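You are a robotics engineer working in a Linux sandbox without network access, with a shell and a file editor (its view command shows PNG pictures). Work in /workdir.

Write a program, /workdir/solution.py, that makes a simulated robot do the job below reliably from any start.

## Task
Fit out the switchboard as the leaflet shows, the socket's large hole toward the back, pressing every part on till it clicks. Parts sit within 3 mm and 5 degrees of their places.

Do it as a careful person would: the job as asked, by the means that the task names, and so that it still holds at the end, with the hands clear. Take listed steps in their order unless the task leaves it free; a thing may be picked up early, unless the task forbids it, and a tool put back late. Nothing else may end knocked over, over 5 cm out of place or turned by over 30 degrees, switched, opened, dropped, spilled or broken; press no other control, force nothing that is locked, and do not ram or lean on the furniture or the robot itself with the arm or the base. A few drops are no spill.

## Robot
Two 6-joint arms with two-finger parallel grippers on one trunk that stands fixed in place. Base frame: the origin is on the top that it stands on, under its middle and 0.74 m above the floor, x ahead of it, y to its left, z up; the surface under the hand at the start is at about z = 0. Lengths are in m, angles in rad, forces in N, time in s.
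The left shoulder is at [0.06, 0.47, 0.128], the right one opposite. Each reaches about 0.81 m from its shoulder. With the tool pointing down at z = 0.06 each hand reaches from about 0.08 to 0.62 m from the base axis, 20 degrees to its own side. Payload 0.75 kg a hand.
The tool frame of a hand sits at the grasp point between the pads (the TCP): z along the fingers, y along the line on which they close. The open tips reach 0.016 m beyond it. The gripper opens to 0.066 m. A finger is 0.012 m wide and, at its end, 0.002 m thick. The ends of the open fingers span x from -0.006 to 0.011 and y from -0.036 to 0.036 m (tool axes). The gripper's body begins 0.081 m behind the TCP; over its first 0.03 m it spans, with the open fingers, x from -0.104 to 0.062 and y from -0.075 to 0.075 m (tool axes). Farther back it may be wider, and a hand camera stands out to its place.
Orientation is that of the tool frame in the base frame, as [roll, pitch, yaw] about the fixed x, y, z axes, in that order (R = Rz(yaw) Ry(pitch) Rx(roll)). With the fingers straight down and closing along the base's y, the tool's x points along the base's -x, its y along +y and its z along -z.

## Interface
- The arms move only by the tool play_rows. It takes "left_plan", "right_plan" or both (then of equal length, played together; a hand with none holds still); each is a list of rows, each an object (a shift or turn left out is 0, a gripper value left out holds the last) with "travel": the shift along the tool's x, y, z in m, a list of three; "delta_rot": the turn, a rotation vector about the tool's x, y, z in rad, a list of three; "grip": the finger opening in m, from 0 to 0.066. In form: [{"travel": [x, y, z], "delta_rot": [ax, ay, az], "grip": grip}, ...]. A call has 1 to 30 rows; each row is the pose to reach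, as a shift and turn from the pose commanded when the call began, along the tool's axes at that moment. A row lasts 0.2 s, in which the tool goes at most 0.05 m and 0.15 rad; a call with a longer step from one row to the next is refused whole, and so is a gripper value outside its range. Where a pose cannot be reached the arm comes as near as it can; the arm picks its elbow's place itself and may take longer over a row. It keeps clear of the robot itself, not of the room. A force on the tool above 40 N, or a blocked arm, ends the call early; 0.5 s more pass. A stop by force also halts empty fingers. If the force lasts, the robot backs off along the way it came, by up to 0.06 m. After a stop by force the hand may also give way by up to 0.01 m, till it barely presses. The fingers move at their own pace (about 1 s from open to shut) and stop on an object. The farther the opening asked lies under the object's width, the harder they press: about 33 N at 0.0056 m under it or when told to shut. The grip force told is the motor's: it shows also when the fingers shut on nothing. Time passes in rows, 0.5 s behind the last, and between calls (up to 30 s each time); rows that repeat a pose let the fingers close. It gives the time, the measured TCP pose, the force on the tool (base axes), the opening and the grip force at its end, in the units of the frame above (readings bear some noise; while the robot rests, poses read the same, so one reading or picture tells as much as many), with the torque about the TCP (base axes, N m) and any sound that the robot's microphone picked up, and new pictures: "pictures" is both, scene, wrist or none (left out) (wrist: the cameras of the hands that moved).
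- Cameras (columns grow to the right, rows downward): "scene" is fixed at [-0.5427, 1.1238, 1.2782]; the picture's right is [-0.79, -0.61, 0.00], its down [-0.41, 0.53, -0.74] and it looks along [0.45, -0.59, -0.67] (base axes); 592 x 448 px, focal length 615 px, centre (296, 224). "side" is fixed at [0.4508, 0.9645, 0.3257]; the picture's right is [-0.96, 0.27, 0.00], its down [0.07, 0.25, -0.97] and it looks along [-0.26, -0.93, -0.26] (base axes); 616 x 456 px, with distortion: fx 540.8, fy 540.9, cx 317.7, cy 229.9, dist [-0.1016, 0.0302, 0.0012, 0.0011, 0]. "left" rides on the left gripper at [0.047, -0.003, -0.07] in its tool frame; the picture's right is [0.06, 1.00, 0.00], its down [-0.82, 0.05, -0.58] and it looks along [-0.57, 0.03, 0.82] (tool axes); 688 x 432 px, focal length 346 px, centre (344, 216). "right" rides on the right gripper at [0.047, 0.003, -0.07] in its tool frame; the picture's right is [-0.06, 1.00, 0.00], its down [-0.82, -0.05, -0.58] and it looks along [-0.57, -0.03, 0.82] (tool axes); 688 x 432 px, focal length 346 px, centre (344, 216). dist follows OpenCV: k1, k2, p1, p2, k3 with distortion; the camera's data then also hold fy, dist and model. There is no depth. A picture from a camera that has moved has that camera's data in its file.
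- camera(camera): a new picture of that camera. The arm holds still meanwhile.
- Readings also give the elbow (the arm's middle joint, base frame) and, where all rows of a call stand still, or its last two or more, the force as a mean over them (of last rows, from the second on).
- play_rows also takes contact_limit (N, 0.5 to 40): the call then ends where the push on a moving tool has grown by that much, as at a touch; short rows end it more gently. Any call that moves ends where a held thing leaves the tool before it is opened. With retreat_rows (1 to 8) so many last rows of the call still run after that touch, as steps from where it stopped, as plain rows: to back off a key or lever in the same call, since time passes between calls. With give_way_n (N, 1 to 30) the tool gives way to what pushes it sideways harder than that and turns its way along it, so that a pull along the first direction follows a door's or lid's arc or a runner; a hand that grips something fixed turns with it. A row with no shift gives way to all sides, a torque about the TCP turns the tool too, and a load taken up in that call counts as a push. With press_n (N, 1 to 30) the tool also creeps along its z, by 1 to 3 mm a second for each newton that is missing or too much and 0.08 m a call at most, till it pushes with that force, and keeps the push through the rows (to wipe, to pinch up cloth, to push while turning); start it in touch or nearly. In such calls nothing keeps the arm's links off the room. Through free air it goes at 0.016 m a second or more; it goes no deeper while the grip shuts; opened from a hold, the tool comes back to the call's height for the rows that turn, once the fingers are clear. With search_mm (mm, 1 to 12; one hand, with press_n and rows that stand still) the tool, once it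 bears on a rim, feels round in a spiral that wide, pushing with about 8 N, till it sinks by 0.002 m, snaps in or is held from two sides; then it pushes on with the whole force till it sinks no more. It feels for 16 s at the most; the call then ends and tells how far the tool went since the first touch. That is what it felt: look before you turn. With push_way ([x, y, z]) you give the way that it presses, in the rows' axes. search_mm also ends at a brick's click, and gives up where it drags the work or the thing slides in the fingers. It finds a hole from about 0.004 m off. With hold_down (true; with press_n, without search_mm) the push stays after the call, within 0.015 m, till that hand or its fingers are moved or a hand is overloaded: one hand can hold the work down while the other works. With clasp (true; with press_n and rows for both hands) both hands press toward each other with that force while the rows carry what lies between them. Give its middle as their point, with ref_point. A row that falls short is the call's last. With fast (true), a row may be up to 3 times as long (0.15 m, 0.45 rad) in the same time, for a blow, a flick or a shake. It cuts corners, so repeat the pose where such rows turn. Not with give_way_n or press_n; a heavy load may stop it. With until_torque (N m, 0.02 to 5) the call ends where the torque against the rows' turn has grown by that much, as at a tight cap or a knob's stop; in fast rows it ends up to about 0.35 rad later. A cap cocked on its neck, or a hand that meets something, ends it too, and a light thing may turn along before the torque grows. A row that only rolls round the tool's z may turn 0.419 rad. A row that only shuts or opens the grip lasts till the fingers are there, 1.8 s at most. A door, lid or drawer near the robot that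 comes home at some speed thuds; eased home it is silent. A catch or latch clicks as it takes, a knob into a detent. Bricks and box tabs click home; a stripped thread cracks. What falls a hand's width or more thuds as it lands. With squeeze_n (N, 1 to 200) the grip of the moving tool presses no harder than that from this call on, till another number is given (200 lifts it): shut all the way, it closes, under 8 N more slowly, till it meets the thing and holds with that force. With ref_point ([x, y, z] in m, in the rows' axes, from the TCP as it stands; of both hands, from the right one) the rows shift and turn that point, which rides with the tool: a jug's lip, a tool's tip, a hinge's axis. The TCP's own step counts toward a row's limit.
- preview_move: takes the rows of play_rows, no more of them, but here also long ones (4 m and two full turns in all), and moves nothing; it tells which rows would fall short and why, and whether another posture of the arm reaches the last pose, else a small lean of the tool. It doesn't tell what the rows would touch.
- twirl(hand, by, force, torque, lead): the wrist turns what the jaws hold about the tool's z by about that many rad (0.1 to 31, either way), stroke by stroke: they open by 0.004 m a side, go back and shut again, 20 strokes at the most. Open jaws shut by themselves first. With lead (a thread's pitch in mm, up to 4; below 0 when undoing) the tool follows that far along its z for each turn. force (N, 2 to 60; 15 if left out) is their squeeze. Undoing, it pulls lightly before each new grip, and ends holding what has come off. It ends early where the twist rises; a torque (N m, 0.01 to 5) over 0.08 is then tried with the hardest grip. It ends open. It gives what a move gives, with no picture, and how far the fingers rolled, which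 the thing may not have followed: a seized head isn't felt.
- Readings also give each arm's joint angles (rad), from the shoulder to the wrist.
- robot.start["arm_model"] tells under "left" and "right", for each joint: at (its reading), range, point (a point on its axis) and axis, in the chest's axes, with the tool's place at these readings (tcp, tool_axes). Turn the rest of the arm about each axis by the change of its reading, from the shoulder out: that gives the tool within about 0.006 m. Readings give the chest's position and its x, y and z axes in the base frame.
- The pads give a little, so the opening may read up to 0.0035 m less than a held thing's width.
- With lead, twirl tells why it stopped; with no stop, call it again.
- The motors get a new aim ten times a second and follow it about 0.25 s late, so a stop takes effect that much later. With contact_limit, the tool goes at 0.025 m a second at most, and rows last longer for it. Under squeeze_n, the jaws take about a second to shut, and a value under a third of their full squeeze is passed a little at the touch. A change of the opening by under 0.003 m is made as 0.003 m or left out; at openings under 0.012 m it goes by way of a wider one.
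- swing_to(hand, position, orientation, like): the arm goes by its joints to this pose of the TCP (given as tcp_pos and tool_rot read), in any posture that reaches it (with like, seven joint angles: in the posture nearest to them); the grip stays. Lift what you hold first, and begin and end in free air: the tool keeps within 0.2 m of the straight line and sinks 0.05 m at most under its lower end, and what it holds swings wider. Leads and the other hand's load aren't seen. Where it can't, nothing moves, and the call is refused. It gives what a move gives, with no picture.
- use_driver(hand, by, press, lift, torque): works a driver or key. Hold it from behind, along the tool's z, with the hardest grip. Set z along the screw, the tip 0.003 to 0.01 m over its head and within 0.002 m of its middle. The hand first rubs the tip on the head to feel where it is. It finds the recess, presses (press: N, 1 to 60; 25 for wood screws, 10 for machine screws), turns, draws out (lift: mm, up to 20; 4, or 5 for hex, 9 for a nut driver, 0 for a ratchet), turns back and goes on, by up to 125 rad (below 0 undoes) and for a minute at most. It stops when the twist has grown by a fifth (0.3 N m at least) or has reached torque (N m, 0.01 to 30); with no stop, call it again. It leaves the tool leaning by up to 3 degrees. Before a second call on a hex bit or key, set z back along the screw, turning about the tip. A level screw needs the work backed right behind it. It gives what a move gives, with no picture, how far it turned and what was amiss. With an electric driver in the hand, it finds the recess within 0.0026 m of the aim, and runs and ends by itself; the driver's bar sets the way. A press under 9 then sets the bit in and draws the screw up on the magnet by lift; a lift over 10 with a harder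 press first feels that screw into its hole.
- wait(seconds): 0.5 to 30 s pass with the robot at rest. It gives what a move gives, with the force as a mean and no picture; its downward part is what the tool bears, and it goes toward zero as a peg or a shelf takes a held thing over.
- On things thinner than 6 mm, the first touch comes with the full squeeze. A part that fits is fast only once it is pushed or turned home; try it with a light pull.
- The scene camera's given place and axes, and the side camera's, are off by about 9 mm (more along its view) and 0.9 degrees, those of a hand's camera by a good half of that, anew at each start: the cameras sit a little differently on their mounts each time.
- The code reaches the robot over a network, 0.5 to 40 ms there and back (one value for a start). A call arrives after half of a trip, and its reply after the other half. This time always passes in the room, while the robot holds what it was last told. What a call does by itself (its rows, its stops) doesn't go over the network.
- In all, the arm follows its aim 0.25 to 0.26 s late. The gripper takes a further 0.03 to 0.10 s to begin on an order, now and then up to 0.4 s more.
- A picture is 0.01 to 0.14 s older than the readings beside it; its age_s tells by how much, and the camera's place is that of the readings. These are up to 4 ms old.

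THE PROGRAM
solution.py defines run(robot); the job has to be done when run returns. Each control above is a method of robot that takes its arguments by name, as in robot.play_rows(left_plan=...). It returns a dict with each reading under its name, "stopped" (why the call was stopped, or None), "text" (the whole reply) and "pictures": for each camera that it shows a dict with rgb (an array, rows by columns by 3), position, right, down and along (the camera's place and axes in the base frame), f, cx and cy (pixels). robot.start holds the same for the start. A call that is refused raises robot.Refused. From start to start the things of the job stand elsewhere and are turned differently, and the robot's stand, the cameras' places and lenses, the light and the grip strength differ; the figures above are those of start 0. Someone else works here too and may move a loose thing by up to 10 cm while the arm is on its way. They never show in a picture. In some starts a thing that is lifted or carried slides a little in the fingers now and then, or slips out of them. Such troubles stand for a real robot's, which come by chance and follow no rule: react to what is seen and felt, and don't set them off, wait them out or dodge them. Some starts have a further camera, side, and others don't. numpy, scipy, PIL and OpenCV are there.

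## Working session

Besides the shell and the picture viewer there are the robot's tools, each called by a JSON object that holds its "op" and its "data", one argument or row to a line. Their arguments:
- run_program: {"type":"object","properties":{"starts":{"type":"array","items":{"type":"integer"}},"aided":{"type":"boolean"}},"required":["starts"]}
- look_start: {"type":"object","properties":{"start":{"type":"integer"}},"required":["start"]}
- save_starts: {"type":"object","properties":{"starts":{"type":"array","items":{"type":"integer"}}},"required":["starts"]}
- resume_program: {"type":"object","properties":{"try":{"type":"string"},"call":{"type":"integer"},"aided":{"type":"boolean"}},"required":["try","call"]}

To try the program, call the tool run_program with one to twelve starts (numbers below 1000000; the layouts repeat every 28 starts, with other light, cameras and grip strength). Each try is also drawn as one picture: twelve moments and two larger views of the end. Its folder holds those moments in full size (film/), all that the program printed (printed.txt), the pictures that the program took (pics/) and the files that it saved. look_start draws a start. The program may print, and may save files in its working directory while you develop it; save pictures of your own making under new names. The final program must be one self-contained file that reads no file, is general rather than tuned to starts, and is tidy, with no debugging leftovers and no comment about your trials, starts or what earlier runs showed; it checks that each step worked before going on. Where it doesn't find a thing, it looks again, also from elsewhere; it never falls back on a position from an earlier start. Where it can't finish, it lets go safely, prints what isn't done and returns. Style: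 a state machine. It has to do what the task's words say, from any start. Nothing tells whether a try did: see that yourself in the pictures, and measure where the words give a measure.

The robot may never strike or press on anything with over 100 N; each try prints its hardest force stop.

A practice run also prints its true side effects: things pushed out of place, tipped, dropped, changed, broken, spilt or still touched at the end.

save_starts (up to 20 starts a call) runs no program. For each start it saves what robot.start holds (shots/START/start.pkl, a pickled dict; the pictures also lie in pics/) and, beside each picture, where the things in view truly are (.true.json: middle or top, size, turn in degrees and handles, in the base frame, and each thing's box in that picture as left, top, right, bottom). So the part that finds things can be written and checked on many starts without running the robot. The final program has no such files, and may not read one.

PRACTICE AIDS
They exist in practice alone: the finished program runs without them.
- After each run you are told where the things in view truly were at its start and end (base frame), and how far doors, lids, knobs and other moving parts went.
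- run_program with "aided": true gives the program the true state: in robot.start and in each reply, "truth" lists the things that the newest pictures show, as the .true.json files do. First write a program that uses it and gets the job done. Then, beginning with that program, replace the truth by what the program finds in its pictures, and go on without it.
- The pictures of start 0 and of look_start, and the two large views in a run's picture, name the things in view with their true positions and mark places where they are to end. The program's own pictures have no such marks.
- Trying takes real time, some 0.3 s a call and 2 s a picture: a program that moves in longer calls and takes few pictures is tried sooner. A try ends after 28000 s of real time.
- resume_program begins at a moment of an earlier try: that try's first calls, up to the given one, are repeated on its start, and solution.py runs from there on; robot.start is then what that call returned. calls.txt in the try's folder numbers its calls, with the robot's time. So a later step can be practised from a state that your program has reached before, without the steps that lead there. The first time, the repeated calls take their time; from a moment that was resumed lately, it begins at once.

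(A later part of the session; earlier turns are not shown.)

```bash
cd /workdir
cat > dev/a2.py <<'E'
import pickle,sys,numpy as np
from scipy.spatial.transform import Rotation as Rot
np.set_printoptions(suppress=True,linewidth=200,precision=3)
seen=set()
for s in (0,3,7,15,21,23):
    log=pickle.load(open(f'runs/005_start{s}/log.pkl','rb'))
    base=set(log[1][2])|{'left joints allow a turn about the tool\'s z of','right joints allow a turn about the tool\'s z of'}
    for i,(n,k,r) in enumerate(log[1:],1):
        extra=[l for l in r['text'].split('\n') if not any(l.startswith(b+':') for b in base)]
        if extra:
            h='right' if 'right_plan' in k else 'left'
            print(s,i,[e[:420] for e in extra],'| q',r[h+'_joint angles'],'elb',r[h+'_elbow'],'tcp',r[h+'_tcp_pos'],[x for x in r if x not in base])
E
python3 dev/a2.py | head -40
```

```text
0 18 ['left hand out of reach, approached as far as the arm can: row 16 (row 16: joint 5 at its end (1 is at the shoulder); short by 0.002 m and 0.052 rad)'] | q [1.0, 0.876, 0.0, 0.559, 0.159, 2.194, 0.34] elb [0.2051, 0.2439, 0.2741] tcp [0.293, 0.0587, 0.1405] ['left hand out of reach, approached as far as the arm can']
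0 39 ['right hand out of reach, approached as far as the arm can: row 15 (row 15: joint 5 at its end (1 is at the shoulder); short by 0.004 m and 0.105 rad)'] | q [0.995, 0.913, 0.0, 0.494, 0.22, 2.121, 0.522] elb [0.209, -0.2401, 0.2651] tcp [0.298, -0.0353, 0.1327] ['right hand out of reach, approached as far as the arm can']
0 53 ["right hand out of reach, approached as far as the arm can: row 6 (row 6: the arm would meet the robot's body; short by 0.021 m and 0.052 rad)", 'the right upper arm leant on something, up to 46 N', 'hardest press of base, trunk or arm so far: 36 N', 'stops so far: 1', 'stopped in row 7 (right hand): the arm was blocked (upper arm on something outside); the commanded pose is now the measured one'] | q [1.171, -0.581, 0.0, 2.566, 0.009, 1.196, 0.84] elb [0.0147, -0.576, 0.4111] tcp [0.1178, -0.3296, 0.091] ['right hand out of reach, approached as far as the arm can', 'the right upper arm leant on something, up to 46 N', 'hardest press of base, trunk or arm so far', 'stops so far', 'stopped in row 7 (right hand)']
0 54 ['the right upper arm leant on something, up to 14 N', 'hardest press of base, trunk or arm so far: 36 N', 'stops so far: 1'] | q [1.237, -0.559, 0.0, 2.649, -0.052, 1.028, 0.942] elb [0.0248, -0.5721, 0.4141] tcp [0.1194, -0.3248, 0.0654] ['the right upper arm leant on something, up to 14 N', 'hardest press of base, trunk or arm so far', 'stops so far']
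0 55 ['the right upper arm leant on something, up to 34 N', 'hardest press of base, trunk or arm so far: 36 N', 'stops so far: 2', 'stopped in row 2 (right hand): the arm was blocked (upper arm on something outside); the commanded pose is now the measured one'] | q [1.244, -0.578, 0.0, 2.632, -0.061, 1.08, 0.89] elb [0.023, -0.5779, 0.4122] tcp [0.1193, -0.3282, 0.0728] ['the right upper arm leant on something, up to 34 N', 'hardest press of base, trunk or arm so far', 'stops so far', 'stopped in row 2 (right hand)']
0 56 ['the right upper arm leant on something, up to 6 N', 'hardest press of base, trunk or arm so far: 36 N', 'stops so far: 2'] | q [0.424, -0.066, 0.0, 2.213, -0.091, 1.026, -0.721] elb [0.096, -0.4539, 0.431] tcp [0.3263, -0.3666, 0.0688] ['the right upper arm leant on something, up to 6 N', 'hardest press of base, trunk or arm so far', 'stops so far']
0 57 ['hardest press of base, trunk or arm so far: 36 N', 'stops so far: 2'] | q [0.382, -0.04, 0.0, 2.283, -0.03, 0.857, -0.798] elb [0.1039, -0.452, 0.4299] tcp [0.3312, -0.366, 0.0439] ['hardest press of base, trunk or arm so far', 'stops so far']
0 58 ['hardest press of base, trunk or arm so far: 36 N', 'stops so far: 2'] | q [0.391, -0.112, 0.0, 2.238, -0.024, 0.998, 0.358] elb [0.0839, -0.4599, 0.433] tcp [0.3246, -0.3655, 0.0751] ['hardest press of base, trunk or arm so far', 'stops so far']
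3 18 ['left hand out of reach, approached as far as the arm can: row 16 (row 16: joint 5 at its end (1 is at the shoulder); short by 0.002 m and 0.105 rad)'] | q [0.998, 0.869, 0.0, 0.569, 0.171, 2.185, 0.386] elb [0.205, 0.2448, 0.2759] tcp [0.2927, 0.0581, 0.1406] ['left hand out of reach, approached as far as the arm can']
3 26 ["left hand out of reach, approached as far as the arm can: row 10 (row 10: the arm would meet the robot's body; short by 0.025 m and 0.14 rad)"] | q [0.578, -0.621, 0.0, 2.559, 0.056, 1.23, 0.764] elb [-0.0459, 0.5391, 0.407] tcp [0.1788, 0.3801, 0.0998] ['left hand out of reach, approached as far as the arm can']
3 27 ["left hand out of reach, approached as far as the arm can: row 1 (row 1: the arm would meet the robot's body; short by 0.032 m and 0.087 rad)"] | q [0.578, -0.621, 0.0, 2.559, 0.056, 1.23, 0.764] elb [-0.0459, 0.5391, 0.407] tcp [0.1786, 0.3801, 0.0997] ['left hand out of reach, approached as far as the arm can']
3 42 ['right hand out of reach, approached as far as the arm can: row 15 (row 15: joint 5 at its end (1 is at the shoulder); short by 0.003 m and 0.122 rad)'] | q [0.991, 0.916, 0.0, 0.478, 0.234, 2.196, 0.555] elb [0.2099, -0.241, 0.2639] tcp [0.2923, -0.0457, 0.1407] ['right hand out of reach, approached as far as the arm can']
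3 56 ["right hand out of reach, approached as far as the arm can: row 6 (row 6: the arm would meet the robot's body; short by 0.014 m and 0.017 rad)", 'the right upper arm leant on something, up to 114 N', 'hardest press of base, trunk or arm so far: 112 N', 'stops so far: 1', 'stopped in row 7 (right hand): the arm was blocked (upper arm on something outside); the commanded pose is now the measured one'] | q [1.021, -0.56, 0.0, 2.552, -0.035, 1.222, 0.136] elb [0.0031, -0.5628, 0.414] tcp [0.1442, -0.3445, 0.0924] ['right hand out of reach, approached as far as the arm can', 'the right upper arm leant on something, up to 114 N', 'hardest press of base, trunk or arm so far', 'stops so far', 'stopped in row 7 (right hand)']
3 57 ['the right upper arm leant on something, up to 11 N', 'hardest press of base, trunk or arm so far: 112 N', 'stops so far: 1'] | q [1.023, -0.56, 0.0, 2.653, -0.049, 1.023, 0.159] elb [0.0031, -0.5628, 0.414] tcp [0.1484, -0.3402, 0.0647] ['the right upper arm leant on something, up to 11 N', 'hardest press of base, trunk or arm so far', 'stops so far']
3 58 ['the right upper arm leant on something, up to 49 N', 'hardest press of base, trunk or arm so far: 112 N', 'stops so far: 2', 'stopped in row 5 (right hand): the arm was blocked (upper arm on something outside); the commanded pose is now the measured one'] | q [1.023, -0.56, 0.0, 2.625, -0.056, 1.098, 0.504] elb [0.0031, -0.5628, 0.414] tcp [0.1473, -0.3461, 0.0723] ['the right upper arm leant on something, up to 49 N', 'hardest press of base, trunk or arm so far', 'stops so far', 'stopped in row 5 (right hand)']
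3 59 ['the right upper arm leant on something, up to 23 N', 'hardest press of base, trunk or arm so far: 112 N', 'stops so far: 2'] | q [0.819, -0.103, 0.0, 2.279, -0.14, 1.042, -0.798] elb [0.08, -0.4488, 0.433] tcp [0.2556, -0.2956, 0.0638] ['the right upper arm leant on something, up to 23 N', 'hardest press of base, trunk or arm so far', 'stops so far']
3 60 ['hardest press of base, trunk or arm so far: 112 N', 'stops so far: 2'] | q [0.768, -0.065, 0.0, 2.346, -0.077, 0.866, -0.88] elb [0.0889, -0.442, 0.431] tcp [0.2597, -0.2935, 0.0361] ['hardest press of base, trunk or arm so far', 'stops so far']
3 61 ['hardest press of base, trunk or arm so far: 112 N', 'stops so far: 2'] | q [0.77, -0.141, 0.0, 2.299, -0.059, 1.009, 0.288] elb [0.0722, -0.458, 0.4329] tcp [0.2551, -0.2949, 0.0679] ['hardest press of base, trunk or arm so far', 'stops so far']
7 18 ['left hand out of reach, approached as far as the arm can: row 16 (row 16: joint 5 at its end (1 is at the shoulder); short by 0.002 m and 0.105 rad)'] | q [0.995, 0.873, 0.0, 0.567, 0.176, 2.189, 0.387] elb [0.2059, 0.245, 0.275] tcp [0.2928, 0.0584, 0.1406] ['left hand out of reach, approached as far as the arm can']
7 42 ['right hand out of reach, approached as far as the arm can: row 15 (row 15: joint 5 at its end (1 is at the shoulder); short by 0.003 m and 0.122 rad)'] | q [0.993, 0.915, 0.0, 0.48, 0.222, 2.192, 0.545] elb [0.2101, -0.2398, 0.264] tcp [0.2934, -0.046, 0.14] ['right hand out of reach, approached as far as the arm can']
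7 58 ['the right upper arm leant on something, up to 48 N', 'hardest press of base, trunk or arm so far: 48 N', 'stops so far: 1', 'stopped in row 8 (right hand): the arm was blocked (upper arm on something outside); the commanded pose is now the measured one'] | q [1.623, -0.557, 0.0, 2.58, -0.066, 1.157, 0.628] elb [0.0662, -0.578, 0.4139] tcp [0.0638, -0.3152, 0.0839] ['the right upper arm leant on something, up to 48 N', 'hardest press of base, trunk or arm so far', 'stops so far', 'stopped in row 8 (right hand)']
7 59 ['the right upper arm leant on something, up to 18 N', 'hardest press of base, trunk or arm so far: 48 N', 'stops so far: 1'] | q [0.654, -0.084, 0.0, 2.183, -0.051, 1.114, 0.101] elb [0.087, -0.4489, 0.432] tcp [0.287, -0.307, 0.0816] ['the right upper arm leant on something, up to 18 N', 'hardest press of base, trunk or arm so far', 'stops so far']
7 60 ['hardest press of base, trunk or arm so far: 48 N', 'stops so far: 1'] | q [0.654, -0.065, 0.0, 2.279, -0.065, 0.908, 0.115] elb [0.0918, -0.4462, 0.431] tcp [0.2916, -0.3048, 0.052] ['hardest press of base, trunk or arm so far', 'stops so far']
7 61 ['hardest press of base, trunk or arm so far: 48 N', 'stops so far: 1'] | q [0.661, -0.14, 0.0, 2.225, -0.063, 1.051, 0.276] elb [0.074, -0.4591, 0.433] tcp [0.2875, -0.3068, 0.0861] ['hardest press of base, trunk or arm so far', 'stops so far']
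15 45 ["right hand out of reach, approached as far as the arm can: row 1 (row 1: the arm would meet the robot's body; short by 0.016 m and 0.052 rad)"] | q [0.684, -0.607, 0.0, 2.602, -0.037, 1.182, -0.572] elb [-0.0349, -0.5469, 0.4082] tcp [0.1762, -0.3841, 0.0854] ['right hand out of reach, approached as far as the arm can']
21 18 ['left hand out of reach, approached as far as the arm can: row 16 (row 16: joint 5 at its end (1 is at the shoulder); short by 0.002 m and 0.105 rad)'] | q [0.997, 0.874, 0.0, 0.564, 0.175, 2.187, 0.386] elb [0.206, 0.245, 0.275] tcp [0.2929, 0.0578, 0.1407] ['left hand out of reach, approached as far as the arm can']
21 29 ["left hand out of reach, approached as far as the arm can: row 10 (row 10: the arm would meet the robot's body; short by 0.015 m and 0.122 rad)"] | q [0.609, -0.614, 0.0, 2.555, 0.063, 1.216, 0.894] elb [-0.0419, 0.541, 0.4079] tcp [0.1781, 0.3732, 0.0992] ['left hand out of reach, approached as far as the arm can']
21 30 ["left hand out of reach, approached as far as the arm can: row 1 (row 1: the arm would meet the robot's body; short by 0.032 m and 0.087 rad)"] | q [0.609, -0.614, 0.0, 2.555, 0.063, 1.218, 0.894] elb [-0.0419, 0.541, 0.4072] tcp [0.178, 0.3734, 0.0991] ['left hand out of reach, approached as far as the arm can']
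21 45 ['right hand out of reach, approached as far as the arm can: row 15 (row 15: joint 5 at its end (1 is at the shoulder); short by 0.003 m and 0.122 rad)'] | q [0.995, 0.922, 0.0, 0.466, 0.225, 2.199, 0.552] elb [0.2102, -0.239, 0.262] tcp [0.2926, -0.0452, 0.1403] ['right hand out of reach, approached as far as the arm can']
21 53 ["right hand out of reach, approached as far as the arm can: row 7 (row 7: the arm would meet the robot's body; short by 0.013 m and 0.017 rad)", 'the right upper arm leant on something, up to 100 N', 'hardest press of base, trunk or arm so far: 98 N', 'stops so far: 1', 'stopped in row 8 (right hand): the arm was blocked (upper arm on something outside); the commanded pose is now the measured one'] | q [1.197, -0.541, 0.0, 2.545, -0.056, 1.22, 0.087] elb [0.022, -0.567, 0.4162] tcp [0.1256, -0.3317, 0.0914] ['right hand out of reach, approached as far as the arm can', 'the right upper arm leant on something, up to 100 N', 'hardest press of base, trunk or arm so far', 'stops so far', 'stopped in row 8 (right hand)']
21 54 ['hardest press of base, trunk or arm so far: 98 N', 'stops so far: 1'] | q [1.19, -0.541, 0.0, 2.655, -0.063, 1.011, 0.089] elb [0.022, -0.5658, 0.4159] tcp [0.128, -0.328, 0.0613] ['hardest press of base, trunk or arm so far', 'stops so far']
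21 55 ['the right upper arm leant on something, up to 49 N', 'hardest press of base, trunk or arm so far: 98 N', 'stops so far: 2', 'stopped in row 5 (right hand): the arm was blocked (upper arm on something outside); the commanded pose is now the measured one'] | q [1.19, -0.543, 0.0, 2.625, -0.07, 1.087, 0.485] elb [0.0209, -0.567, 0.4162] tcp [0.1281, -0.333, 0.0696] ['the right upper arm leant on something, up to 49 N', 'hardest press of base, trunk or arm so far', 'stops so far', 'stopped in row 5 (right hand)']
21 56 ['the right upper arm leant on something, up to 19 N', 'hardest press of base, trunk or arm so far: 98 N', 'stops so far: 2'] | q [1.059, 0.461, 0.0, 1.508, 0.021, 1.25, 1.168] elb [0.151, -0.3071, 0.3702] tcp [0.2761, -0.0774, 0.0548] ['the right upper arm leant on something, up to 19 N', 'hardest press of base, trunk or arm so far', 'stops so far']
21 57 ['hardest press of base, trunk or arm so far: 98 N', 'stops so far: 3, the hardest at 48 N', 'stopped in row 3 (right hand): the force on the tool passed its limit at 48 N (the readings are from after the stop); the commanded pose is now the measured one'] | q [1.072, 0.447, 0.0, 1.532, -0.014, 1.218, 1.164] elb [0.148, -0.309, 0.373] tcp [0.2767, -0.0786, 0.0543] ['hardest press of base, trunk or arm so far', 'stops so far', 'stopped in row 3 (right hand)']
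21 58 ['hardest press of base, trunk or arm so far: 98 N', 'stops so far: 3, the hardest at 48 N'] | q [1.072, 0.424, 0.0, 1.457, -0.01, 1.333, 0.068] elb [0.1451, -0.3142, 0.3773] tcp [0.2767, -0.0769, 0.0867] ['hardest press of base, trunk or arm so far', 'stops so far']
21 59 ['hardest press of base, trunk or arm so far: 98 N', 'stops so far: 3, the hardest at 48 N'] | q [0.796, -0.159, 0.0, 2.217, -0.086, 1.196, -0.717] elb [0.068, -0.4619, 0.4341] tcp [0.2496, -0.2995, 0.0953] ['hardest press of base, trunk or arm so far', 'stops so far']
21 60 ['hardest press of base, trunk or arm so far: 98 N', 'stops so far: 3, the hardest at 48 N'] | q [0.75, -0.159, 0.0, 2.316, -0.028, 1.023, -0.784] elb [0.068, -0.4619, 0.4341] tcp [0.2483, -0.3006, 0.0679] ['hardest press of base, trunk or arm so far', 'stops so far']
21 61 ['hardest press of base, trunk or arm so far: 98 N', 'stops so far: 3, the hardest at 48 N'] | q [0.75, -0.225, 0.0, 2.248, -0.024, 1.169, 0.134] elb [0.0543, -0.476, 0.4338] tcp [0.2467, -0.3019, 0.1035] ['hardest press of base, trunk or arm so far', 'stops so far']
21 62 ['hardest press of base, trunk or arm so far: 98 N', 'stops so far: 3, the hardest at 48 N'] | q [0.819, 0.215, 0.0, 1.758, 0.023, 1.288, 0.48] elb [0.1429, -0.381, 0.4089] tcp [0.3133, -0.1936, 0.0932] ['hardest press of base, trunk or arm so far', 'stops so far']
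21 63 ['hardest press of base, trunk or arm so far: 98 N', 'stops so far: 3, the hardest at 48 N'] | q [0.838, 0.215, 0.0, 1.869, -0.017, 1.101, 0.517] elb [0.1419, -0.3789, 0.4091] tcp [0.3132, -0.1935, 0.0617] ['hardest press of base, trunk or arm so far', 'stops so far']
```

```bash
cd /workdir
cat > dev/geo.py <<'E'
import numpy as np, cv2
from scipy.spatial.transform import Rotation
MM=1e-3
def rot(w): return cv2.Rodrigues(np.asarray(w,float))[0]
def rotvec(R): return Rotation.from_matrix(R).as_rotvec()
def pose(p=(0,0,0),R=None):
    T=np.eye(4);T[:3,3]=p
    if R is not None:T[:3,:3]=R
    return T
def inv(T): return pose(-T[:3,:3].T@T[:3,3],T[:3,:3].T)
def carry(T,X): return X@T[:3,:3].T+T[:3,3]
def unit(v): return v/(np.linalg.norm(v,axis=-1,keepdims=True)+1e-12)
def campose(p): return pose(p['position'],Rotation.from_matrix(np.array([p['right'],p['down'],p['along']]).T).as_matrix())
def proj(Xc,f=345.9,c=(343.5,215.5)): return Xc[...,:2]/Xc[...,2:]*f+c
def truth_pose(t):
    return pose(t['centre'],rot([0,0,np.radians(t['yaw'])]))
E
cat > dev/b1.py <<'E'
import sys,pickle; sys.path.insert(0,'dev')
from geo import *
log=pickle.load(open('runs/004_start20/log.pkl','rb'))
p=log[8][2]['pictures']['right']
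def px(x,y): return ((x+.5)/4-.5+130,(y+.5)/4-.5+10)
# homography from grey top corners assumed 180x136
pts={'topcorner':[(75,163),(1600,42)],}
im=p['rgb']
outer=np.array([px(268,262),px(1397,182),px(1382,1107),px(393,1152)])
for W,H in [(131,103)]:
  best=[]
  for H in np.arange(95,112,0.5):
    X=np.array([[W/2,-H/2,0],[-W/2,-H/2,0],[-W/2,H/2,0],[W/2,H/2,0]])
    K=np.array([[345.9,0,343.5],[0,345.9,215.5],[0,0,1]])
    ok,r,t=cv2.solvePnP(X,outer,K,None,flags=cv2.SOLVEPNP_IPPE)
    r,t=cv2.solvePnPRefineLM(X,outer,K,None,r,t)
    e=np.abs(cv2.projectPoints(X,r,t,K,None)[0][:,0]-outer).max(); best.append((e,H,r,t))
  e,H,r,t=min(best,key=lambda x:x[0]); print(e,H,t.ravel())
  R=rot(r.ravel());t=t.ravel()
  def back(x,y,z=0):
    u=np.array(px(x,y));d=R.T@np.r_[(u-(343.5,215.5))/345.9,1];o=-R.T@t
    return np.round((o+d*(z-o[2])/d[2])[:2],1)
  for n,q in dict(top=[(75,163),(1600,42),(250,1245)],pk=[(268,262),(426,249),(457,247),(615,237),(647,235),(807,223),(838,221),(1000,208),(1031,206),(1397,182),(313,588),(1392,518),(358,886),(673,869),(701,867)],lab=[(450,686),(1257,641),(1256,731),(462,780)]).items():
    print(n,[tuple(back(*a)) for a in q])
  for z in(-14,-16,-18): print(z,[tuple(back(*a,z)) for a in [(320,283),(1358,205),(402,343),(423,516),(1188,288),(1190,467),(1277,868),(1277,1018)]])
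  print(-R.T@t)
E
python3 dev/b1.py | sed 's/np.float64//g'
```

```text
0.9094688312594599 111.5 [ -0.2496392  -14.5770169  170.82443829]
top [((86.4), (-68.3)), ((-87.3), (-68.9)), ((86.4), (68.6))]
pk [((65.4), (-56.1)), ((46.5), (-56.2)), ((42.9), (-56.2)), ((24.3), (-56.1)), ((20.5), (-56.0)), ((1.9), (-56.1)), ((-1.7), (-56.1)), ((-20.3), (-56.2)), ((-23.9), (-56.2)), ((-65.3), (-55.9)), ((65.4), (-18.3)), ((-65.3), (-18.6)), ((64.9), (19.5)), ((24.2), (19.5)), ((20.6), (19.4))]
lab [((49.9), (-5.3)), ((-49.4), (-5.0)), ((-49.2), (6.0)), ((49.8), (6.5))]
-14 [((65.0), (-56.1)), ((-65.4), (-56.6)), ((55.4), (-48.2)), ((55.4), (-26.5)), ((-44.5), (-48.3)), ((-44.5), (-26.5)), ((-55.5), (27.0)), ((-55.5), (48.5))]
-16 [((65.7), (-56.5)), ((-66.1), (-57.0)), ((56.1), (-48.5)), ((56.0), (-26.6)), ((-44.9), (-48.6)), ((-44.9), (-26.6)), ((-56.0), (27.6)), ((-56.0), (49.2))]
-18 [((66.5), (-56.9)), ((-66.7), (-57.4)), ((56.7), (-48.8)), ((56.7), (-26.7)), ((-45.3), (-48.9)), ((-45.3), (-26.6)), ((-56.6), (28.1)), ((-56.5), (49.9))]
[ -6.32748072 -19.74929665 170.18657035]
```

```bash
cd /workdir && cat > dev/eng0.py <<'E'
# first engine (dimension measuring); units mm
import sys; sys.path.insert(0,'/workdir/dev')
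from geo import *
from scipy import ndimage
def rect(w,h,x=0,y=0): return np.array([[-w,-h],[w,-h],[w,h],[-w,h]])/2+(x,y)
def disc(d,x=0,y=0,n=20):
    a=np.arange(n)*2*np.pi/n; return np.c_[np.cos(a),np.sin(a)]*d/2/np.cos(np.pi/n)**0.67+(x,y)
class Shape:
    def __init__(s): s.E=[];s.solids=[]
    def prism(s,o,z0,z1,tag,bevel=0,hole=False,parts='tbv',solid=True):
        o=np.array(o,float);n=len(o)
        d=np.roll(o,-1,0)-o;N=np.c_[unit(np.c_[d[:,1],-d[:,0]]),np.zeros(n)]
        if solid and not hole:
            s.solids.append((np.vstack([N,[0,0,1],[0,0,-1]]),np.r_[(N[:,:2]*o).sum(1),z1,-z0]))
        if bevel:
            Np=np.roll(N,1,0)[:,:2];m=(N[:,:2]+Np);o=o-bevel*m/(m*Np).sum(1,keepdims=True);z0+=bevel;z1-=bevel
        if hole:N=-N
        up=np.array([0,0,1.])
        for i in range(n):
            j=(i+1)%n
            if 't' in parts:s.E.append((np.r_[o[i],z1],np.r_[o[j],z1],up,N[i],bevel,tag,'t' if not hole else 'h'))
            if 'd' in parts:s.E.append((np.r_[o[i],z1],np.r_[o[j],z1],up,N[i],0,tag,'d'))
            if 'b' in parts:s.E.append((np.r_[o[i],z0],np.r_[o[j],z0],-up,N[i],bevel,tag,'b'))
            if 'v' in parts:s.E.append((np.r_[o[i],z0],np.r_[o[i],z1],N[i-1],N[i],bevel,tag,'v'))
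        return s
    def done(s):
        s.a,s.b,s.n1,s.n2,s.r,s.tag,s.kind=[np.array(x) for x in zip(*s.E)];return s
def hidden(S,X,eye,eps=0.15):
    hid=np.zeros(len(X),bool);d=eye-X
    for N,o in S.solids:
        num=(o-eps)-X@N.T;den=d@N.T
        t=num/np.where(np.abs(den)<1e-9,1e-9,den)
        lo=np.where(den<0,t,0).max(1);hi=np.where(den>=0,t,1).min(1)
        hid|=hi>np.maximum(lo,0)
    return hid
def samples(S,T,mask=None,step=4,creases=False):
    """T: object in camera frame. returns edge index, t, outward sign"""
    eye=inv(T)[:3,3];mid=(S.a+S.b)/2;v=unit(eye-mid)
    f1=(v*S.n1).sum(1);f2=(v*S.n2).sum(1)
    flat=(S.kind=='d')|(S.kind=='h')
    sil=(f1*f2<0)&~flat
    use=sil|(flat&(f1>0))|(creases&(f1>0.15)&(f2>0.15)&(np.abs((S.n1*S.n2).sum(1))<0.5))
    A=carry(T,S.a);B=carry(T,S.b)
    L=np.linalg.norm(proj(A)-proj(B),axis=1)
    use&=(A[:,2]>15)&(B[:,2]>15)
    e=[];t=[]
    for i in np.flatnonzero(use):
        n=max(1,int(min(L[i],600)/step));tt=(np.arange(n)+.5)/n
        if n>3: tt=tt[(tt*L[i]>2.5)&((1-tt)*L[i]>2.5)]
        e+=[i]*len(tt);t+=list(tt)
    e=np.array(e,int);t=np.array(t)
    crease=~(sil|flat)[e]
    X,u,n,_=place(S,T,e,t,crease)
    ok=~hidden(S,X,eye)&(u[:,0]>5)&(u[:,0]<682)&(u[:,1]>5)&(u[:,1]<426)
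    if mask is not None: ok[ok]&=~mask[u[ok,1].round().astype(int),u[ok,0].round().astype(int)]
    return e[ok],t[ok],crease[ok]
def place(S,T,e,t,crease):
    eye=inv(T)[:3,3]
    X=S.a[e]+(S.b[e]-S.a[e])*t[:,None];D=unit(S.b[e]-S.a[e])
    m=unit(np.cross(D,X-eye))
    flat=(S.kind[e]=='d')|(S.kind[e]=='h')
    ref=np.where((flat|crease)[:,None],S.n2[e],S.n1[e]+S.n2[e])
    m*=np.sign((m*ref).sum(1))[:,None]
    X=X+S.r[e,None]*np.where(crease[:,None],unit(S.n1[e]+S.n2[e]),m)
    Xc=carry(T,X);n=unit((m@T[:3,:3].T)[:,:2])
    return X,proj(Xc),n,Xc
def profiles(img,u,n,R,tan=1):
    s=np.arange(-R,R+.01,0.5);tg=np.c_[-n[:,1],n[:,0]]
    out=0
    for k in range(-tan,tan+1):
        P=(u+k*tg)[:,None,:]+s[None,:,None]*n[:,None,:]
        out=out+cv2.remap(img,P[...,0].astype(np.float32),P[...,1].astype(np.float32),cv2.INTER_LINEAR,borderMode=cv2.BORDER_REPLICATE)
    return s,out/(2*tan+1)
def measure(img,u,n,sig,pol=None):
    R=int(2.5*sig+2)
    s,P=profiles(img,u,n,R)
    G=P[:,2:]-P[:,:-2];s=s[1:-1]
    g=np.linalg.norm(G,axis=2)
    if pol is not None:
        d=(G*pol[:,None,:]).sum(2);has=np.abs(pol).sum(1)>0
        g=np.where(has[:,None],np.maximum(d,0),g)
    peak=np.zeros_like(g,bool);peak[:,1:-1]=(g[:,1:-1]>=g[:,2:])&(g[:,1:-1]>g[:,:-2])
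    sc=peak*g/(g+25)*np.exp(-.5*(s/sig)**2)
    k=np.clip(sc.argmax(1),2,len(s)-3);i=np.arange(len(k))
    a,b,c=g[i,k-2],g[i,k],g[i,k+2]
    off=s[k]+np.clip((a-c)/(2*(a-2*b+c)-1e-6),-.5,.5)
    return off,np.where(sc.max(1)>0.01,b**2/(b**2+8**2),0)
def polarity(S,e):
    pol=np.zeros((len(e),3))
    pol[S.tag[e]=='pocket']=-np.ones(3)/3**.5
    pol[S.tag[e]=='label']=np.array([-.5,-.35,.8])
    pol[S.tag[e]=='contact']=np.array([-.7,-.6,-.3])
    return pol
def fit(S,T,img,mask=None,sigs=(4,3,2,1.5,1,1,1),prior=None,creases=False,step=4):
    T0=T.copy()
    for sig in sigs:
        e,t,cr=samples(S,T,mask,step,creases)
        if len(e)<8: return T,None
        X,u,n,Xc=place(S,T,e,t,cr)
        off,w0=measure(img,u,n,sig,polarity(S,e)); tgt=u+off[:,None]*n
        w0=w0*np.where(cr,0.3,1)
        for it in range(3):
            Xc=carry(T,X);r=((tgt-proj(Xc))*n).sum(1)
            g=345.9/Xc[:,2:]*np.c_[n,-(n*Xc[:,:2]).sum(1)/Xc[:,2]]
            Jm=np.c_[g,np.cross(Xc-T[:3,3],g)]
            w=w0/(1+(r/(0.6*sig))**2)
            pr=np.array([1/10]*3+[1/0.05]*3)**2 if prior is None else 1/np.array(prior)**2
            x0=np.r_[T0[:3,3]-T[:3,3],rotvec(T0[:3,:3]@T[:3,:3].T)]
            dx=np.linalg.solve(Jm.T@(Jm*w[:,None])+np.diag(pr),Jm.T@(w*r)+pr*x0)
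            T=pose(T[:3,3]+dx[:3],rot(dx[3:])@T[:3,:3])
    r=((tgt-proj(carry(T,X)))*n).sum(1)
    return T,dict(e=e,t=t,cr=cr,tgt=tgt,n=n,w=w0,r=r,good=np.mean((np.abs(r)<0.8)*w0))
def coarse(S,T,img,mask,rng=45,rots=np.arange(-6,6.1,1.5),step=6):
    e,t,cr=samples(S,T,None,step);X,u,n,Xc=place(S,T,e,t,cr);pol=polarity(S,e)
    b=cv2.GaussianBlur(img,(0,0),1.5);gx=cv2.Sobel(b,-1,1,0)/8;gy=cv2.Sobel(b,-1,0,1)/8
    gx[mask]=0;gy[mask]=0
    pad=200;gx=np.pad(gx,((pad,pad),(pad,pad),(0,0)));gy=np.pad(gy,((pad,pad),(pad,pad),(0,0)))
    c=u.mean(0);best=(-1e9,)
    for a in np.radians(rots):
        R2=rot([0,0,a])[:2,:2];uu=((u-c)@R2.T+c).round().astype(int)+pad;acc=0
        for (x,y),nn,p in zip(uu,n@R2.T,pol):
            G=gx[y-rng:y+rng+1:2,x-rng:x+rng+1:2]*nn[0]+gy[y-rng:y+rng+1:2,x-rng:x+rng+1:2]*nn[1]
            g=G@p if p.any() else np.linalg.norm(G,axis=2)
            acc=acc+g/(np.abs(g)+8)
        k=np.unravel_index(acc.argmax(),acc.shape)
        if acc[k]>best[0]:best=(acc[k],a,np.array([k[1],k[0]])*2-rng)
    _,a,d=best
    ray=lambda q:unit(np.r_[(q-(343.5,215.5))/345.9,1])
    r0,r1=ray(c),ray(c+d)
    return pose(R=rot(np.cross(r0,r1))@rot(r0*a))@T
def draw(S,T,rgb,info=None,sc=2,mask=None):
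    im=cv2.resize(rgb[:,:,::-1].astype(np.uint8),None,fx=sc,fy=sc,interpolation=cv2.INTER_CUBIC)
    e,t,cr=samples(S,T,mask,2,True);X,u,n,_=place(S,T,e,t,cr)
    for q,c in zip(u,cr): cv2.circle(im,tuple(((q+.5)*sc-.5).round().astype(int)),0,(255,255,0) if c else (255,0,255),-1)
    return im
def darkmask(rgb):
    g=cv2.GaussianBlur(rgb.astype(np.float32).max(2),(0,0),1)
    m=g<60; m[:150]=0
    lab,n=ndimage.label(cv2.morphologyEx(m.astype(np.uint8),cv2.MORPH_OPEN,np.ones((5,5))))
    keep=[l for l in np.unique(lab[-1]) if l]
    return cv2.dilate(np.isin(lab,keep).astype(np.uint8),np.ones((11,11)))>0
BOX=dict(pitch=22.5,pw=19,pl=38,row=37.5,lw=100,lh=12,lx=0,ly=0,lz=0.3,tw=174,th=138,depth=16,cw=6,ch=4.5,cy=11,base=16,bb=2,bw=200,bh=156)
def box(d):
    d=type('D',(),d);S=Shape()
    for sg in(1,-1):
        for k,n in((0.5,1),(1.5,1),(2.5,1),(3.5,1),(5,2)):
            x=sg*(k-3)*d.pitch
            S.prism(rect(d.pw+(n-1)*d.pitch,d.pl,x,sg*d.row),0,0,'pocket',hole=True,parts='t')
    S.prism(rect(d.lw,d.lh,d.lx,d.ly),0,d.lz,'label',parts='d',solid=False)
    S.prism(rect(d.tw,d.th),-38+d.base,0,'top',parts='t')
    S.prism(rect(d.bw,d.bh),-38,-38+d.base,'wood',bevel=d.bb,parts='tv')
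    return S.done()
def mmcam(p):
    T=campose(p);T[:3,3]*=1e3;return T
E
cat > dev/b2.py <<'E'
from eng0 import *
import pickle,glob
np.set_printoptions(suppress=True,linewidth=200,precision=2)
S=box(BOX);out=[];ims=[]
for f in sorted(glob.glob('runs/00[45]*/log.pkl')):
    log=pickle.load(open(f,'rb'))
    for i,(n,k,r) in enumerate(log):
        if i==0: continue
        for h,p in r.get('pictures',{}).items():
            if h not in('left','right') or r[h+'_opening']<0.06: continue
            b=[t for t in r['truth'] if t['name']=='switchboard box']
            if not b: continue
            W=pose(np.array(b[0]['centre'])*1e3+(0,0,19),rot([0,0,np.radians(b[0]['yaw']+90*0)]))
            T=inv(mmcam(p))@W
            u=proj(T[:3,3])
            if not(T[2,3]>0 and 100<u[0]<590 and 0<u[1]<340) or np.linalg.norm(T[:3,3])>290: continue
            img=p['rgb'].astype(np.float32);m=darkmask(p['rgb'])
            T1=coarse(S,T,img,m)
            T2,info=fit(S,T1,img,m,sigs=(6,5,4,3,2,1.5,1,1,1))
            print(f[5:16],i,h,'d',round(np.linalg.norm(T[:3,3])),'good %.2f'%info['good'],'rms %.2f'%np.median(np.abs(info['r'])),T2[:3,3]-T[:3,3],np.degrees(rotvec(T2[:3,:3]@T[:3,:3].T)))
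            out.append(dict(f=f,i=i,h=h,T=T2,W=W,rgb=p['rgb'],m=m,good=info['good']))
            if len(ims)<4: ims.append(draw(S,T2,p['rgb'],sc=1.3))
pickle.dump(out,open('/tmp/boxviews.pkl','wb'))
cv2.imwrite('/tmp/a.png',np.vstack([np.hstack(ims[:2]),np.hstack(ims[2:4])]))
E
cd /workdir; time PYTHONPATH=dev python3 dev/b2.py | awk 'NR%3==0'
```

```text
Traceback (most recent call last):
  File "/workdir/dev/b2.py", line 1, in <module>
    from eng0 import *
  File "/workdir/dev/eng0.py", line 3, in <module>
    from geo import *
  File "/workdir/dev/geo.py", line 1, in <module>
    import numpy as np, cv2
ModuleNotFoundError: No module named 'cv2'

real	0m0.098s
user	0m0.147s
sys	0m0.001s
```

```bash
cd /workdir; echo $PYTHONPATH; time python3 dev/b2.py | awk 'NR%3==0'
```

```text
004_start20 10 right d 158 good 0.84 rms 0.33 [ 1.33 -1.3  -5.17] [0.48 1.42 0.81]
005_start0/ 12 left d 262 good 0.91 rms 0.22 [10.85 -6.14  8.53] [2.95 1.98 4.08]
005_start0/ 15 left d 179 good 0.83 rms 0.31 [ 4.66 -4.13  5.94] [ 4.15 -1.43  4.28]
005_start0/ 18 left d 194 good 0.91 rms 0.30 [ 5.64  3.69 13.42] [-0.02  3.43  3.52]
005_start0/ 35 right d 139 good 0.41 rms 0.66 [ 14.73 -10.14   0.78] [-0.14  7.11 10.29]
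005_start0/ 38 right d 178 good 0.38 rms 0.63 [-11.74  13.94   0.09] [ 0.68 -9.84  3.38]
005_start15 13 left d 183 good 0.92 rms 0.23 [-1.64  7.04  6.92] [-1.2   0.29  1.31]
005_start15 16 left d 188 good 0.81 rms 0.42 [-9.85  2.65  2.61] [-2.07 -1.94 -0.24]
005_start15 33 right d 256 good 0.97 rms 0.25 [ 8.57 11.56  0.25] [-2.03  1.18  3.67]
005_start15 36 right d 174 good 0.93 rms 0.22 [5.9  9.42 3.87] [-3.66 -1.03  3.97]
005_start15 39 right d 189 good 0.95 rms 0.18 [ 5.37  4.29 -2.35] [0.6  2.12 3.13]
005_start21 14 left d 143 good 0.46 rms 0.52 [ 4.44 -1.61 -4.84] [ 2.63 -0.78  0.43]
005_start21 17 left d 178 good 0.92 rms 0.40 [2.01 5.54 1.3 ] [-1.26  1.39  1.78]
005_start21 33 left d 212 good 0.92 rms 0.12 [ 0.38 -9.04 -6.31] [ 1.65 -1.34  0.17]
005_start21 41 right d 140 good 0.82 rms 0.37 [-2.09 -9.18  0.88] [0.68 0.9  1.83]
005_start21 44 right d 176 good 0.92 rms 0.43 [-5.09 -4.12  0.38] [ 1.5  -1.81  0.29]
005_start23 13 left d 188 good 0.86 rms 0.23 [ 4.63  8.98 -4.79] [-1.13  2.02  0.78]
005_start23 16 left d 189 good 0.80 rms 0.32 [ 0.61  6.27 -8.11] [-2.75  0.14 -0.6 ]
005_start23 39 right d 261 good 0.99 rms 0.18 [-10.94  -1.05  -0.73] [ 1.95 -3.67 -1.14]
005_start23 42 right d 178 good 0.95 rms 0.34 [-3.95 -2.16 -4.94] [ 3.6  -1.19 -1.54]
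005_start23 45 right d 194 good 0.93 rms 0.31 [-2.39  6.94  5.89] [-1.4  -4.11 -0.3 ]
005_start3/ 14 left d 141 good 0.80 rms 0.39 [ 2.2  -0.66 -5.  ] [2.66 0.52 3.32]
005_start3/ 17 left d 177 good 0.74 rms 0.41 [-14.01 -13.77  -0.11] [-3.57 -0.74  2.74]
005_start3/ 33 left d 203 good 0.92 rms 0.16 [-3.66 -9.87 -1.03] [ 3.3  -0.36  3.06]
005_start3/ 38 right d 136 good 0.83 rms 0.39 [ 0.32 -0.43  1.85] [0.02 0.43 1.79]
005_start3/ 41 right d 177 good 0.94 rms 0.36 [-3.34 -0.02  0.98] [ 0.89 -1.7   0.48]
005_start7/ 13 left d 187 good 0.60 rms 0.39 [ 7.76 14.17  1.  ] [ 1.19 -0.24 -0.25]
005_start7/ 16 left d 188 good 0.81 rms 0.30 [12.65  9.33 -4.17] [-1.09  2.29  0.86]
005_start7/ 36 right d 262 good 0.67 rms 0.38 [11.14 19.32 -4.76] [ 0.38  1.33 -0.78]
005_start7/ 39 right d 177 good 0.66 rms 0.22 [-6.66 17.1  -3.  ] [-0.32  1.07 -0.42]
005_start7/ 42 right d 193 good 0.87 rms 0.35 [  4.3   -3.49 -12.93] [ 1.34  0.88 -1.33]
real	0m26.191s
user	0m25.742s
sys	0m0.489s
```

```bash
cd /workdir && cat > dev/ba.py <<'E'
from eng0 import *
def ba(build,d,free,views,rounds=3,creases=False,sig=1.2,verbose=True,prior=None):
    d=dict(d)
    for rd in range(rounds):
        S=build(d);H=np.zeros((len(free),)*2);g=np.zeros(len(free));rs=[]
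        Ss=[build({**d,k:d[k]+0.01}) for k in free]
        for v in views:
            v['T'],I=fit(S,v['T'],v['rgb'].astype(np.float32),v['m'],sigs=(2*sig,sig,sig),creases=creases,prior=prior)
            if I is None: continue
            T=v['T'];X,u,n,Xc=place(S,T,I['e'],I['t'],I['cr']);n=I['n']
            r=((I['tgt']-u)*n).sum(1);w=I['w']/(1+(r/0.7)**2)
            gg=345.9/Xc[:,2:]*np.c_[n,-(n*Xc[:,:2]).sum(1)/Xc[:,2]]
            Jp=np.c_[gg,np.cross(Xc-T[:3,3],gg)]
            Jd=np.array([((place(s,T,I['e'],I['t'],I['cr'])[1]-u)*n).sum(1)/0.01 for s in Ss]).T
            A=Jp.T@(Jp*w[:,None])+np.diag([1e-3]*3+[10]*3);B=Jp.T@(Jd*w[:,None])
            H+=Jd.T@(Jd*w[:,None])-B.T@np.linalg.solve(A,B);g+=Jd.T@(w*r)-B.T@np.linalg.solve(A,Jp.T@(w*r));rs.append(r)
            v['good']=I['good'];v['I']=I
        dx=np.linalg.solve(H+np.eye(len(free))*0.3,g)
        for k,x in zip(free,dx): d[k]+=x
        if verbose and rd in(0,rounds-1): print('med %.3f'%np.median(np.abs(np.concatenate(rs))),{k:round(float(d[k]),2) for k in free},np.round(np.sqrt(np.diag(np.linalg.inv(H+np.eye(len(free))*1e-3))),2))
    return d
E
cat > dev/b3.py <<'E'
from ba import *
import pickle
V=[v for v in pickle.load(open('/tmp/boxviews.pkl','rb')) if v['good']>0.78]
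print(len(V))
d=ba(box,BOX,['pw','pl','row','lw','lh','lx','ly','lz','tw','th','base','bb','bw','bh'],V,4)
for f in sorted(set(v['f'] for v in V)):
    ba(box,d,['pw','pl','row','lw','lh'],[v for v in V if v['f']==f],1)
ims=[draw(box(d),v['T'],v['rgb'],sc=1.3) for v in V[5:40:9]]
cv2.imwrite('/tmp/a.png',np.vstack([np.hstack(ims[:2]),np.hstack(ims[2:4])]))
E
time python3 dev/b3.py
```

```text
69
med 0.305 {'pw': 19.19, 'pl': 38.01, 'row': 37.84, 'lw': 99.77, 'lh': 11.79, 'lx': -0.02, 'ly': 0.01, 'lz': 0.33, 'tw': 174.84, 'th': 138.65, 'base': 16.34, 'bb': 1.84, 'bw': 199.43, 'bh': 155.45} [0.01 0.02 0.01 0.08 0.02 0.04 0.01 0.04 0.03 0.03 5.62 5.47 0.24 0.2 ]
med 0.121 {'pw': 19.23, 'pl': 38.06, 'row': 37.92, 'lw': 99.8, 'lh': 11.78, 'lx': -0.02, 'ly': 0.01, 'lz': 0.32, 'tw': 175.02, 'th': 138.78, 'base': 18.18, 'bb': 2.52, 'bw': 199.26, 'bh': 155.36} [0.01 0.01 0.01 0.07 0.01 0.03 0.01 0.04 0.03 0.03 3.57 2.82 0.26 0.18]
med 0.161 {'pw': 19.24, 'pl': 38.07, 'row': 37.94, 'lw': 99.83, 'lh': 11.8} [0.02 0.04 0.02 0.2  0.04]
med 0.126 {'pw': 19.13, 'pl': 37.98, 'row': 37.92, 'lw': 99.74, 'lh': 11.78} [0.03 0.04 0.02 0.18 0.05]
med 0.100 {'pw': 19.34, 'pl': 38.14, 'row': 37.92, 'lw': 99.82, 'lh': 11.82} [0.02 0.03 0.02 0.15 0.03]
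med 0.105 {'pw': 19.24, 'pl': 38.09, 'row': 37.93, 'lw': 99.8, 'lh': 11.79} [0.02 0.03 0.02 0.15 0.04]
med 0.147 {'pw': 19.2, 'pl': 38.04, 'row': 37.92, 'lw': 99.8, 'lh': 11.75} [0.02 0.03 0.02 0.16 0.04]
med 0.101 {'pw': 19.28, 'pl': 38.11, 'row': 37.91, 'lw': 99.84, 'lh': 11.81} [0.02 0.03 0.02 0.15 0.03]
med 0.206 {'pw': 19.03, 'pl': 37.88, 'row': 37.94, 'lw': 99.66, 'lh': 11.64} [0.04 0.05 0.03 0.28 0.06]
real	0m5.729s
user	0m5.861s
sys	0m0.072s
```

View /tmp/a.png

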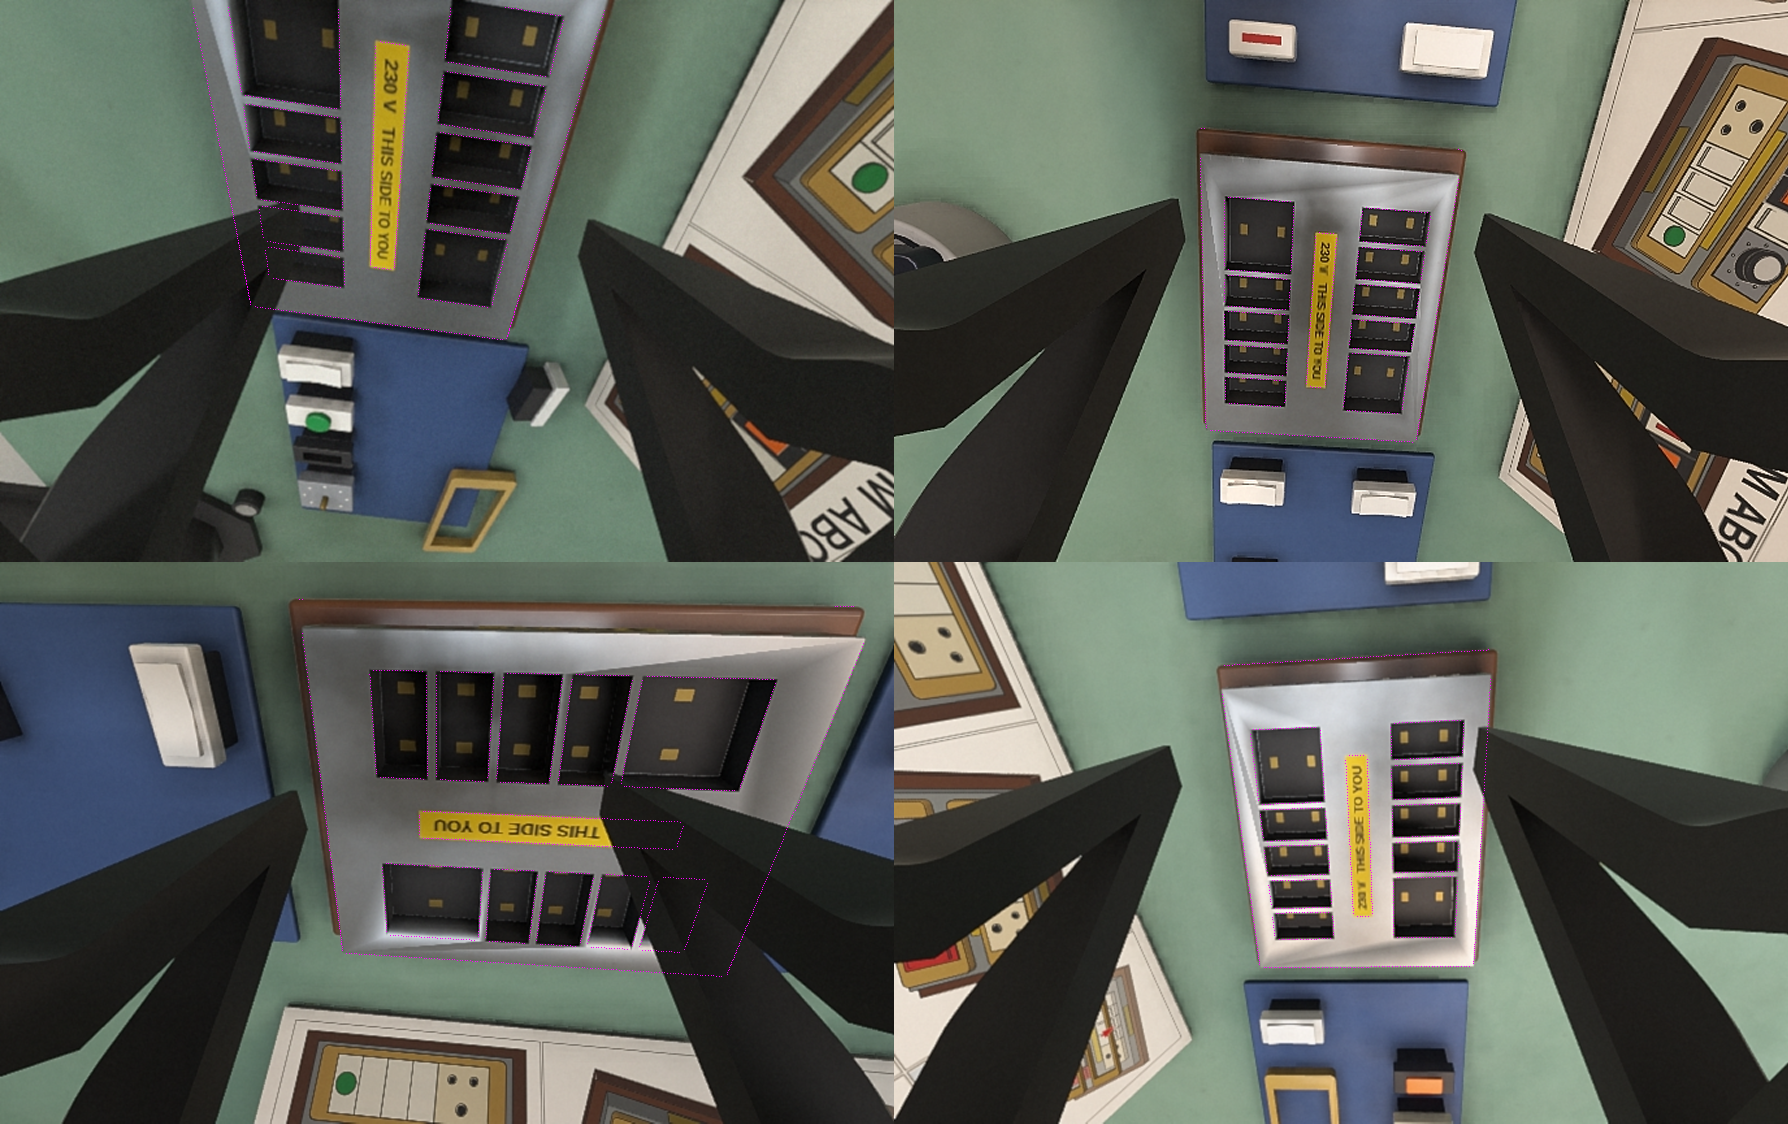

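```bash
cd /workdir && cat > dev/f1.py <<'E'
from eng0 import *
import pickle
log=pickle.load(open('runs/005_start15/log.pkl','rb'))
ims=[]
for i in (10,9,6,7):
    r=log[i][2];im=r['pictures']['left']['rgb'][:,:,::-1]
    im=(255*(im/255.)**0.5).astype(np.uint8)
    im=cv2.resize(im,None,fx=1.3,fy=1.3,interpolation=cv2.INTER_CUBIC)
    cv2.putText(im,str(r['left_opening']),(5,20),0,.7,(0,0,255));ims.append(im)
cv2.imwrite('/tmp/a.png',np.vstack([np.hstack(ims[:2]),np.hstack(ims[2:4])]))
E
python3 dev/f1.py
```

```text
(no output)
```

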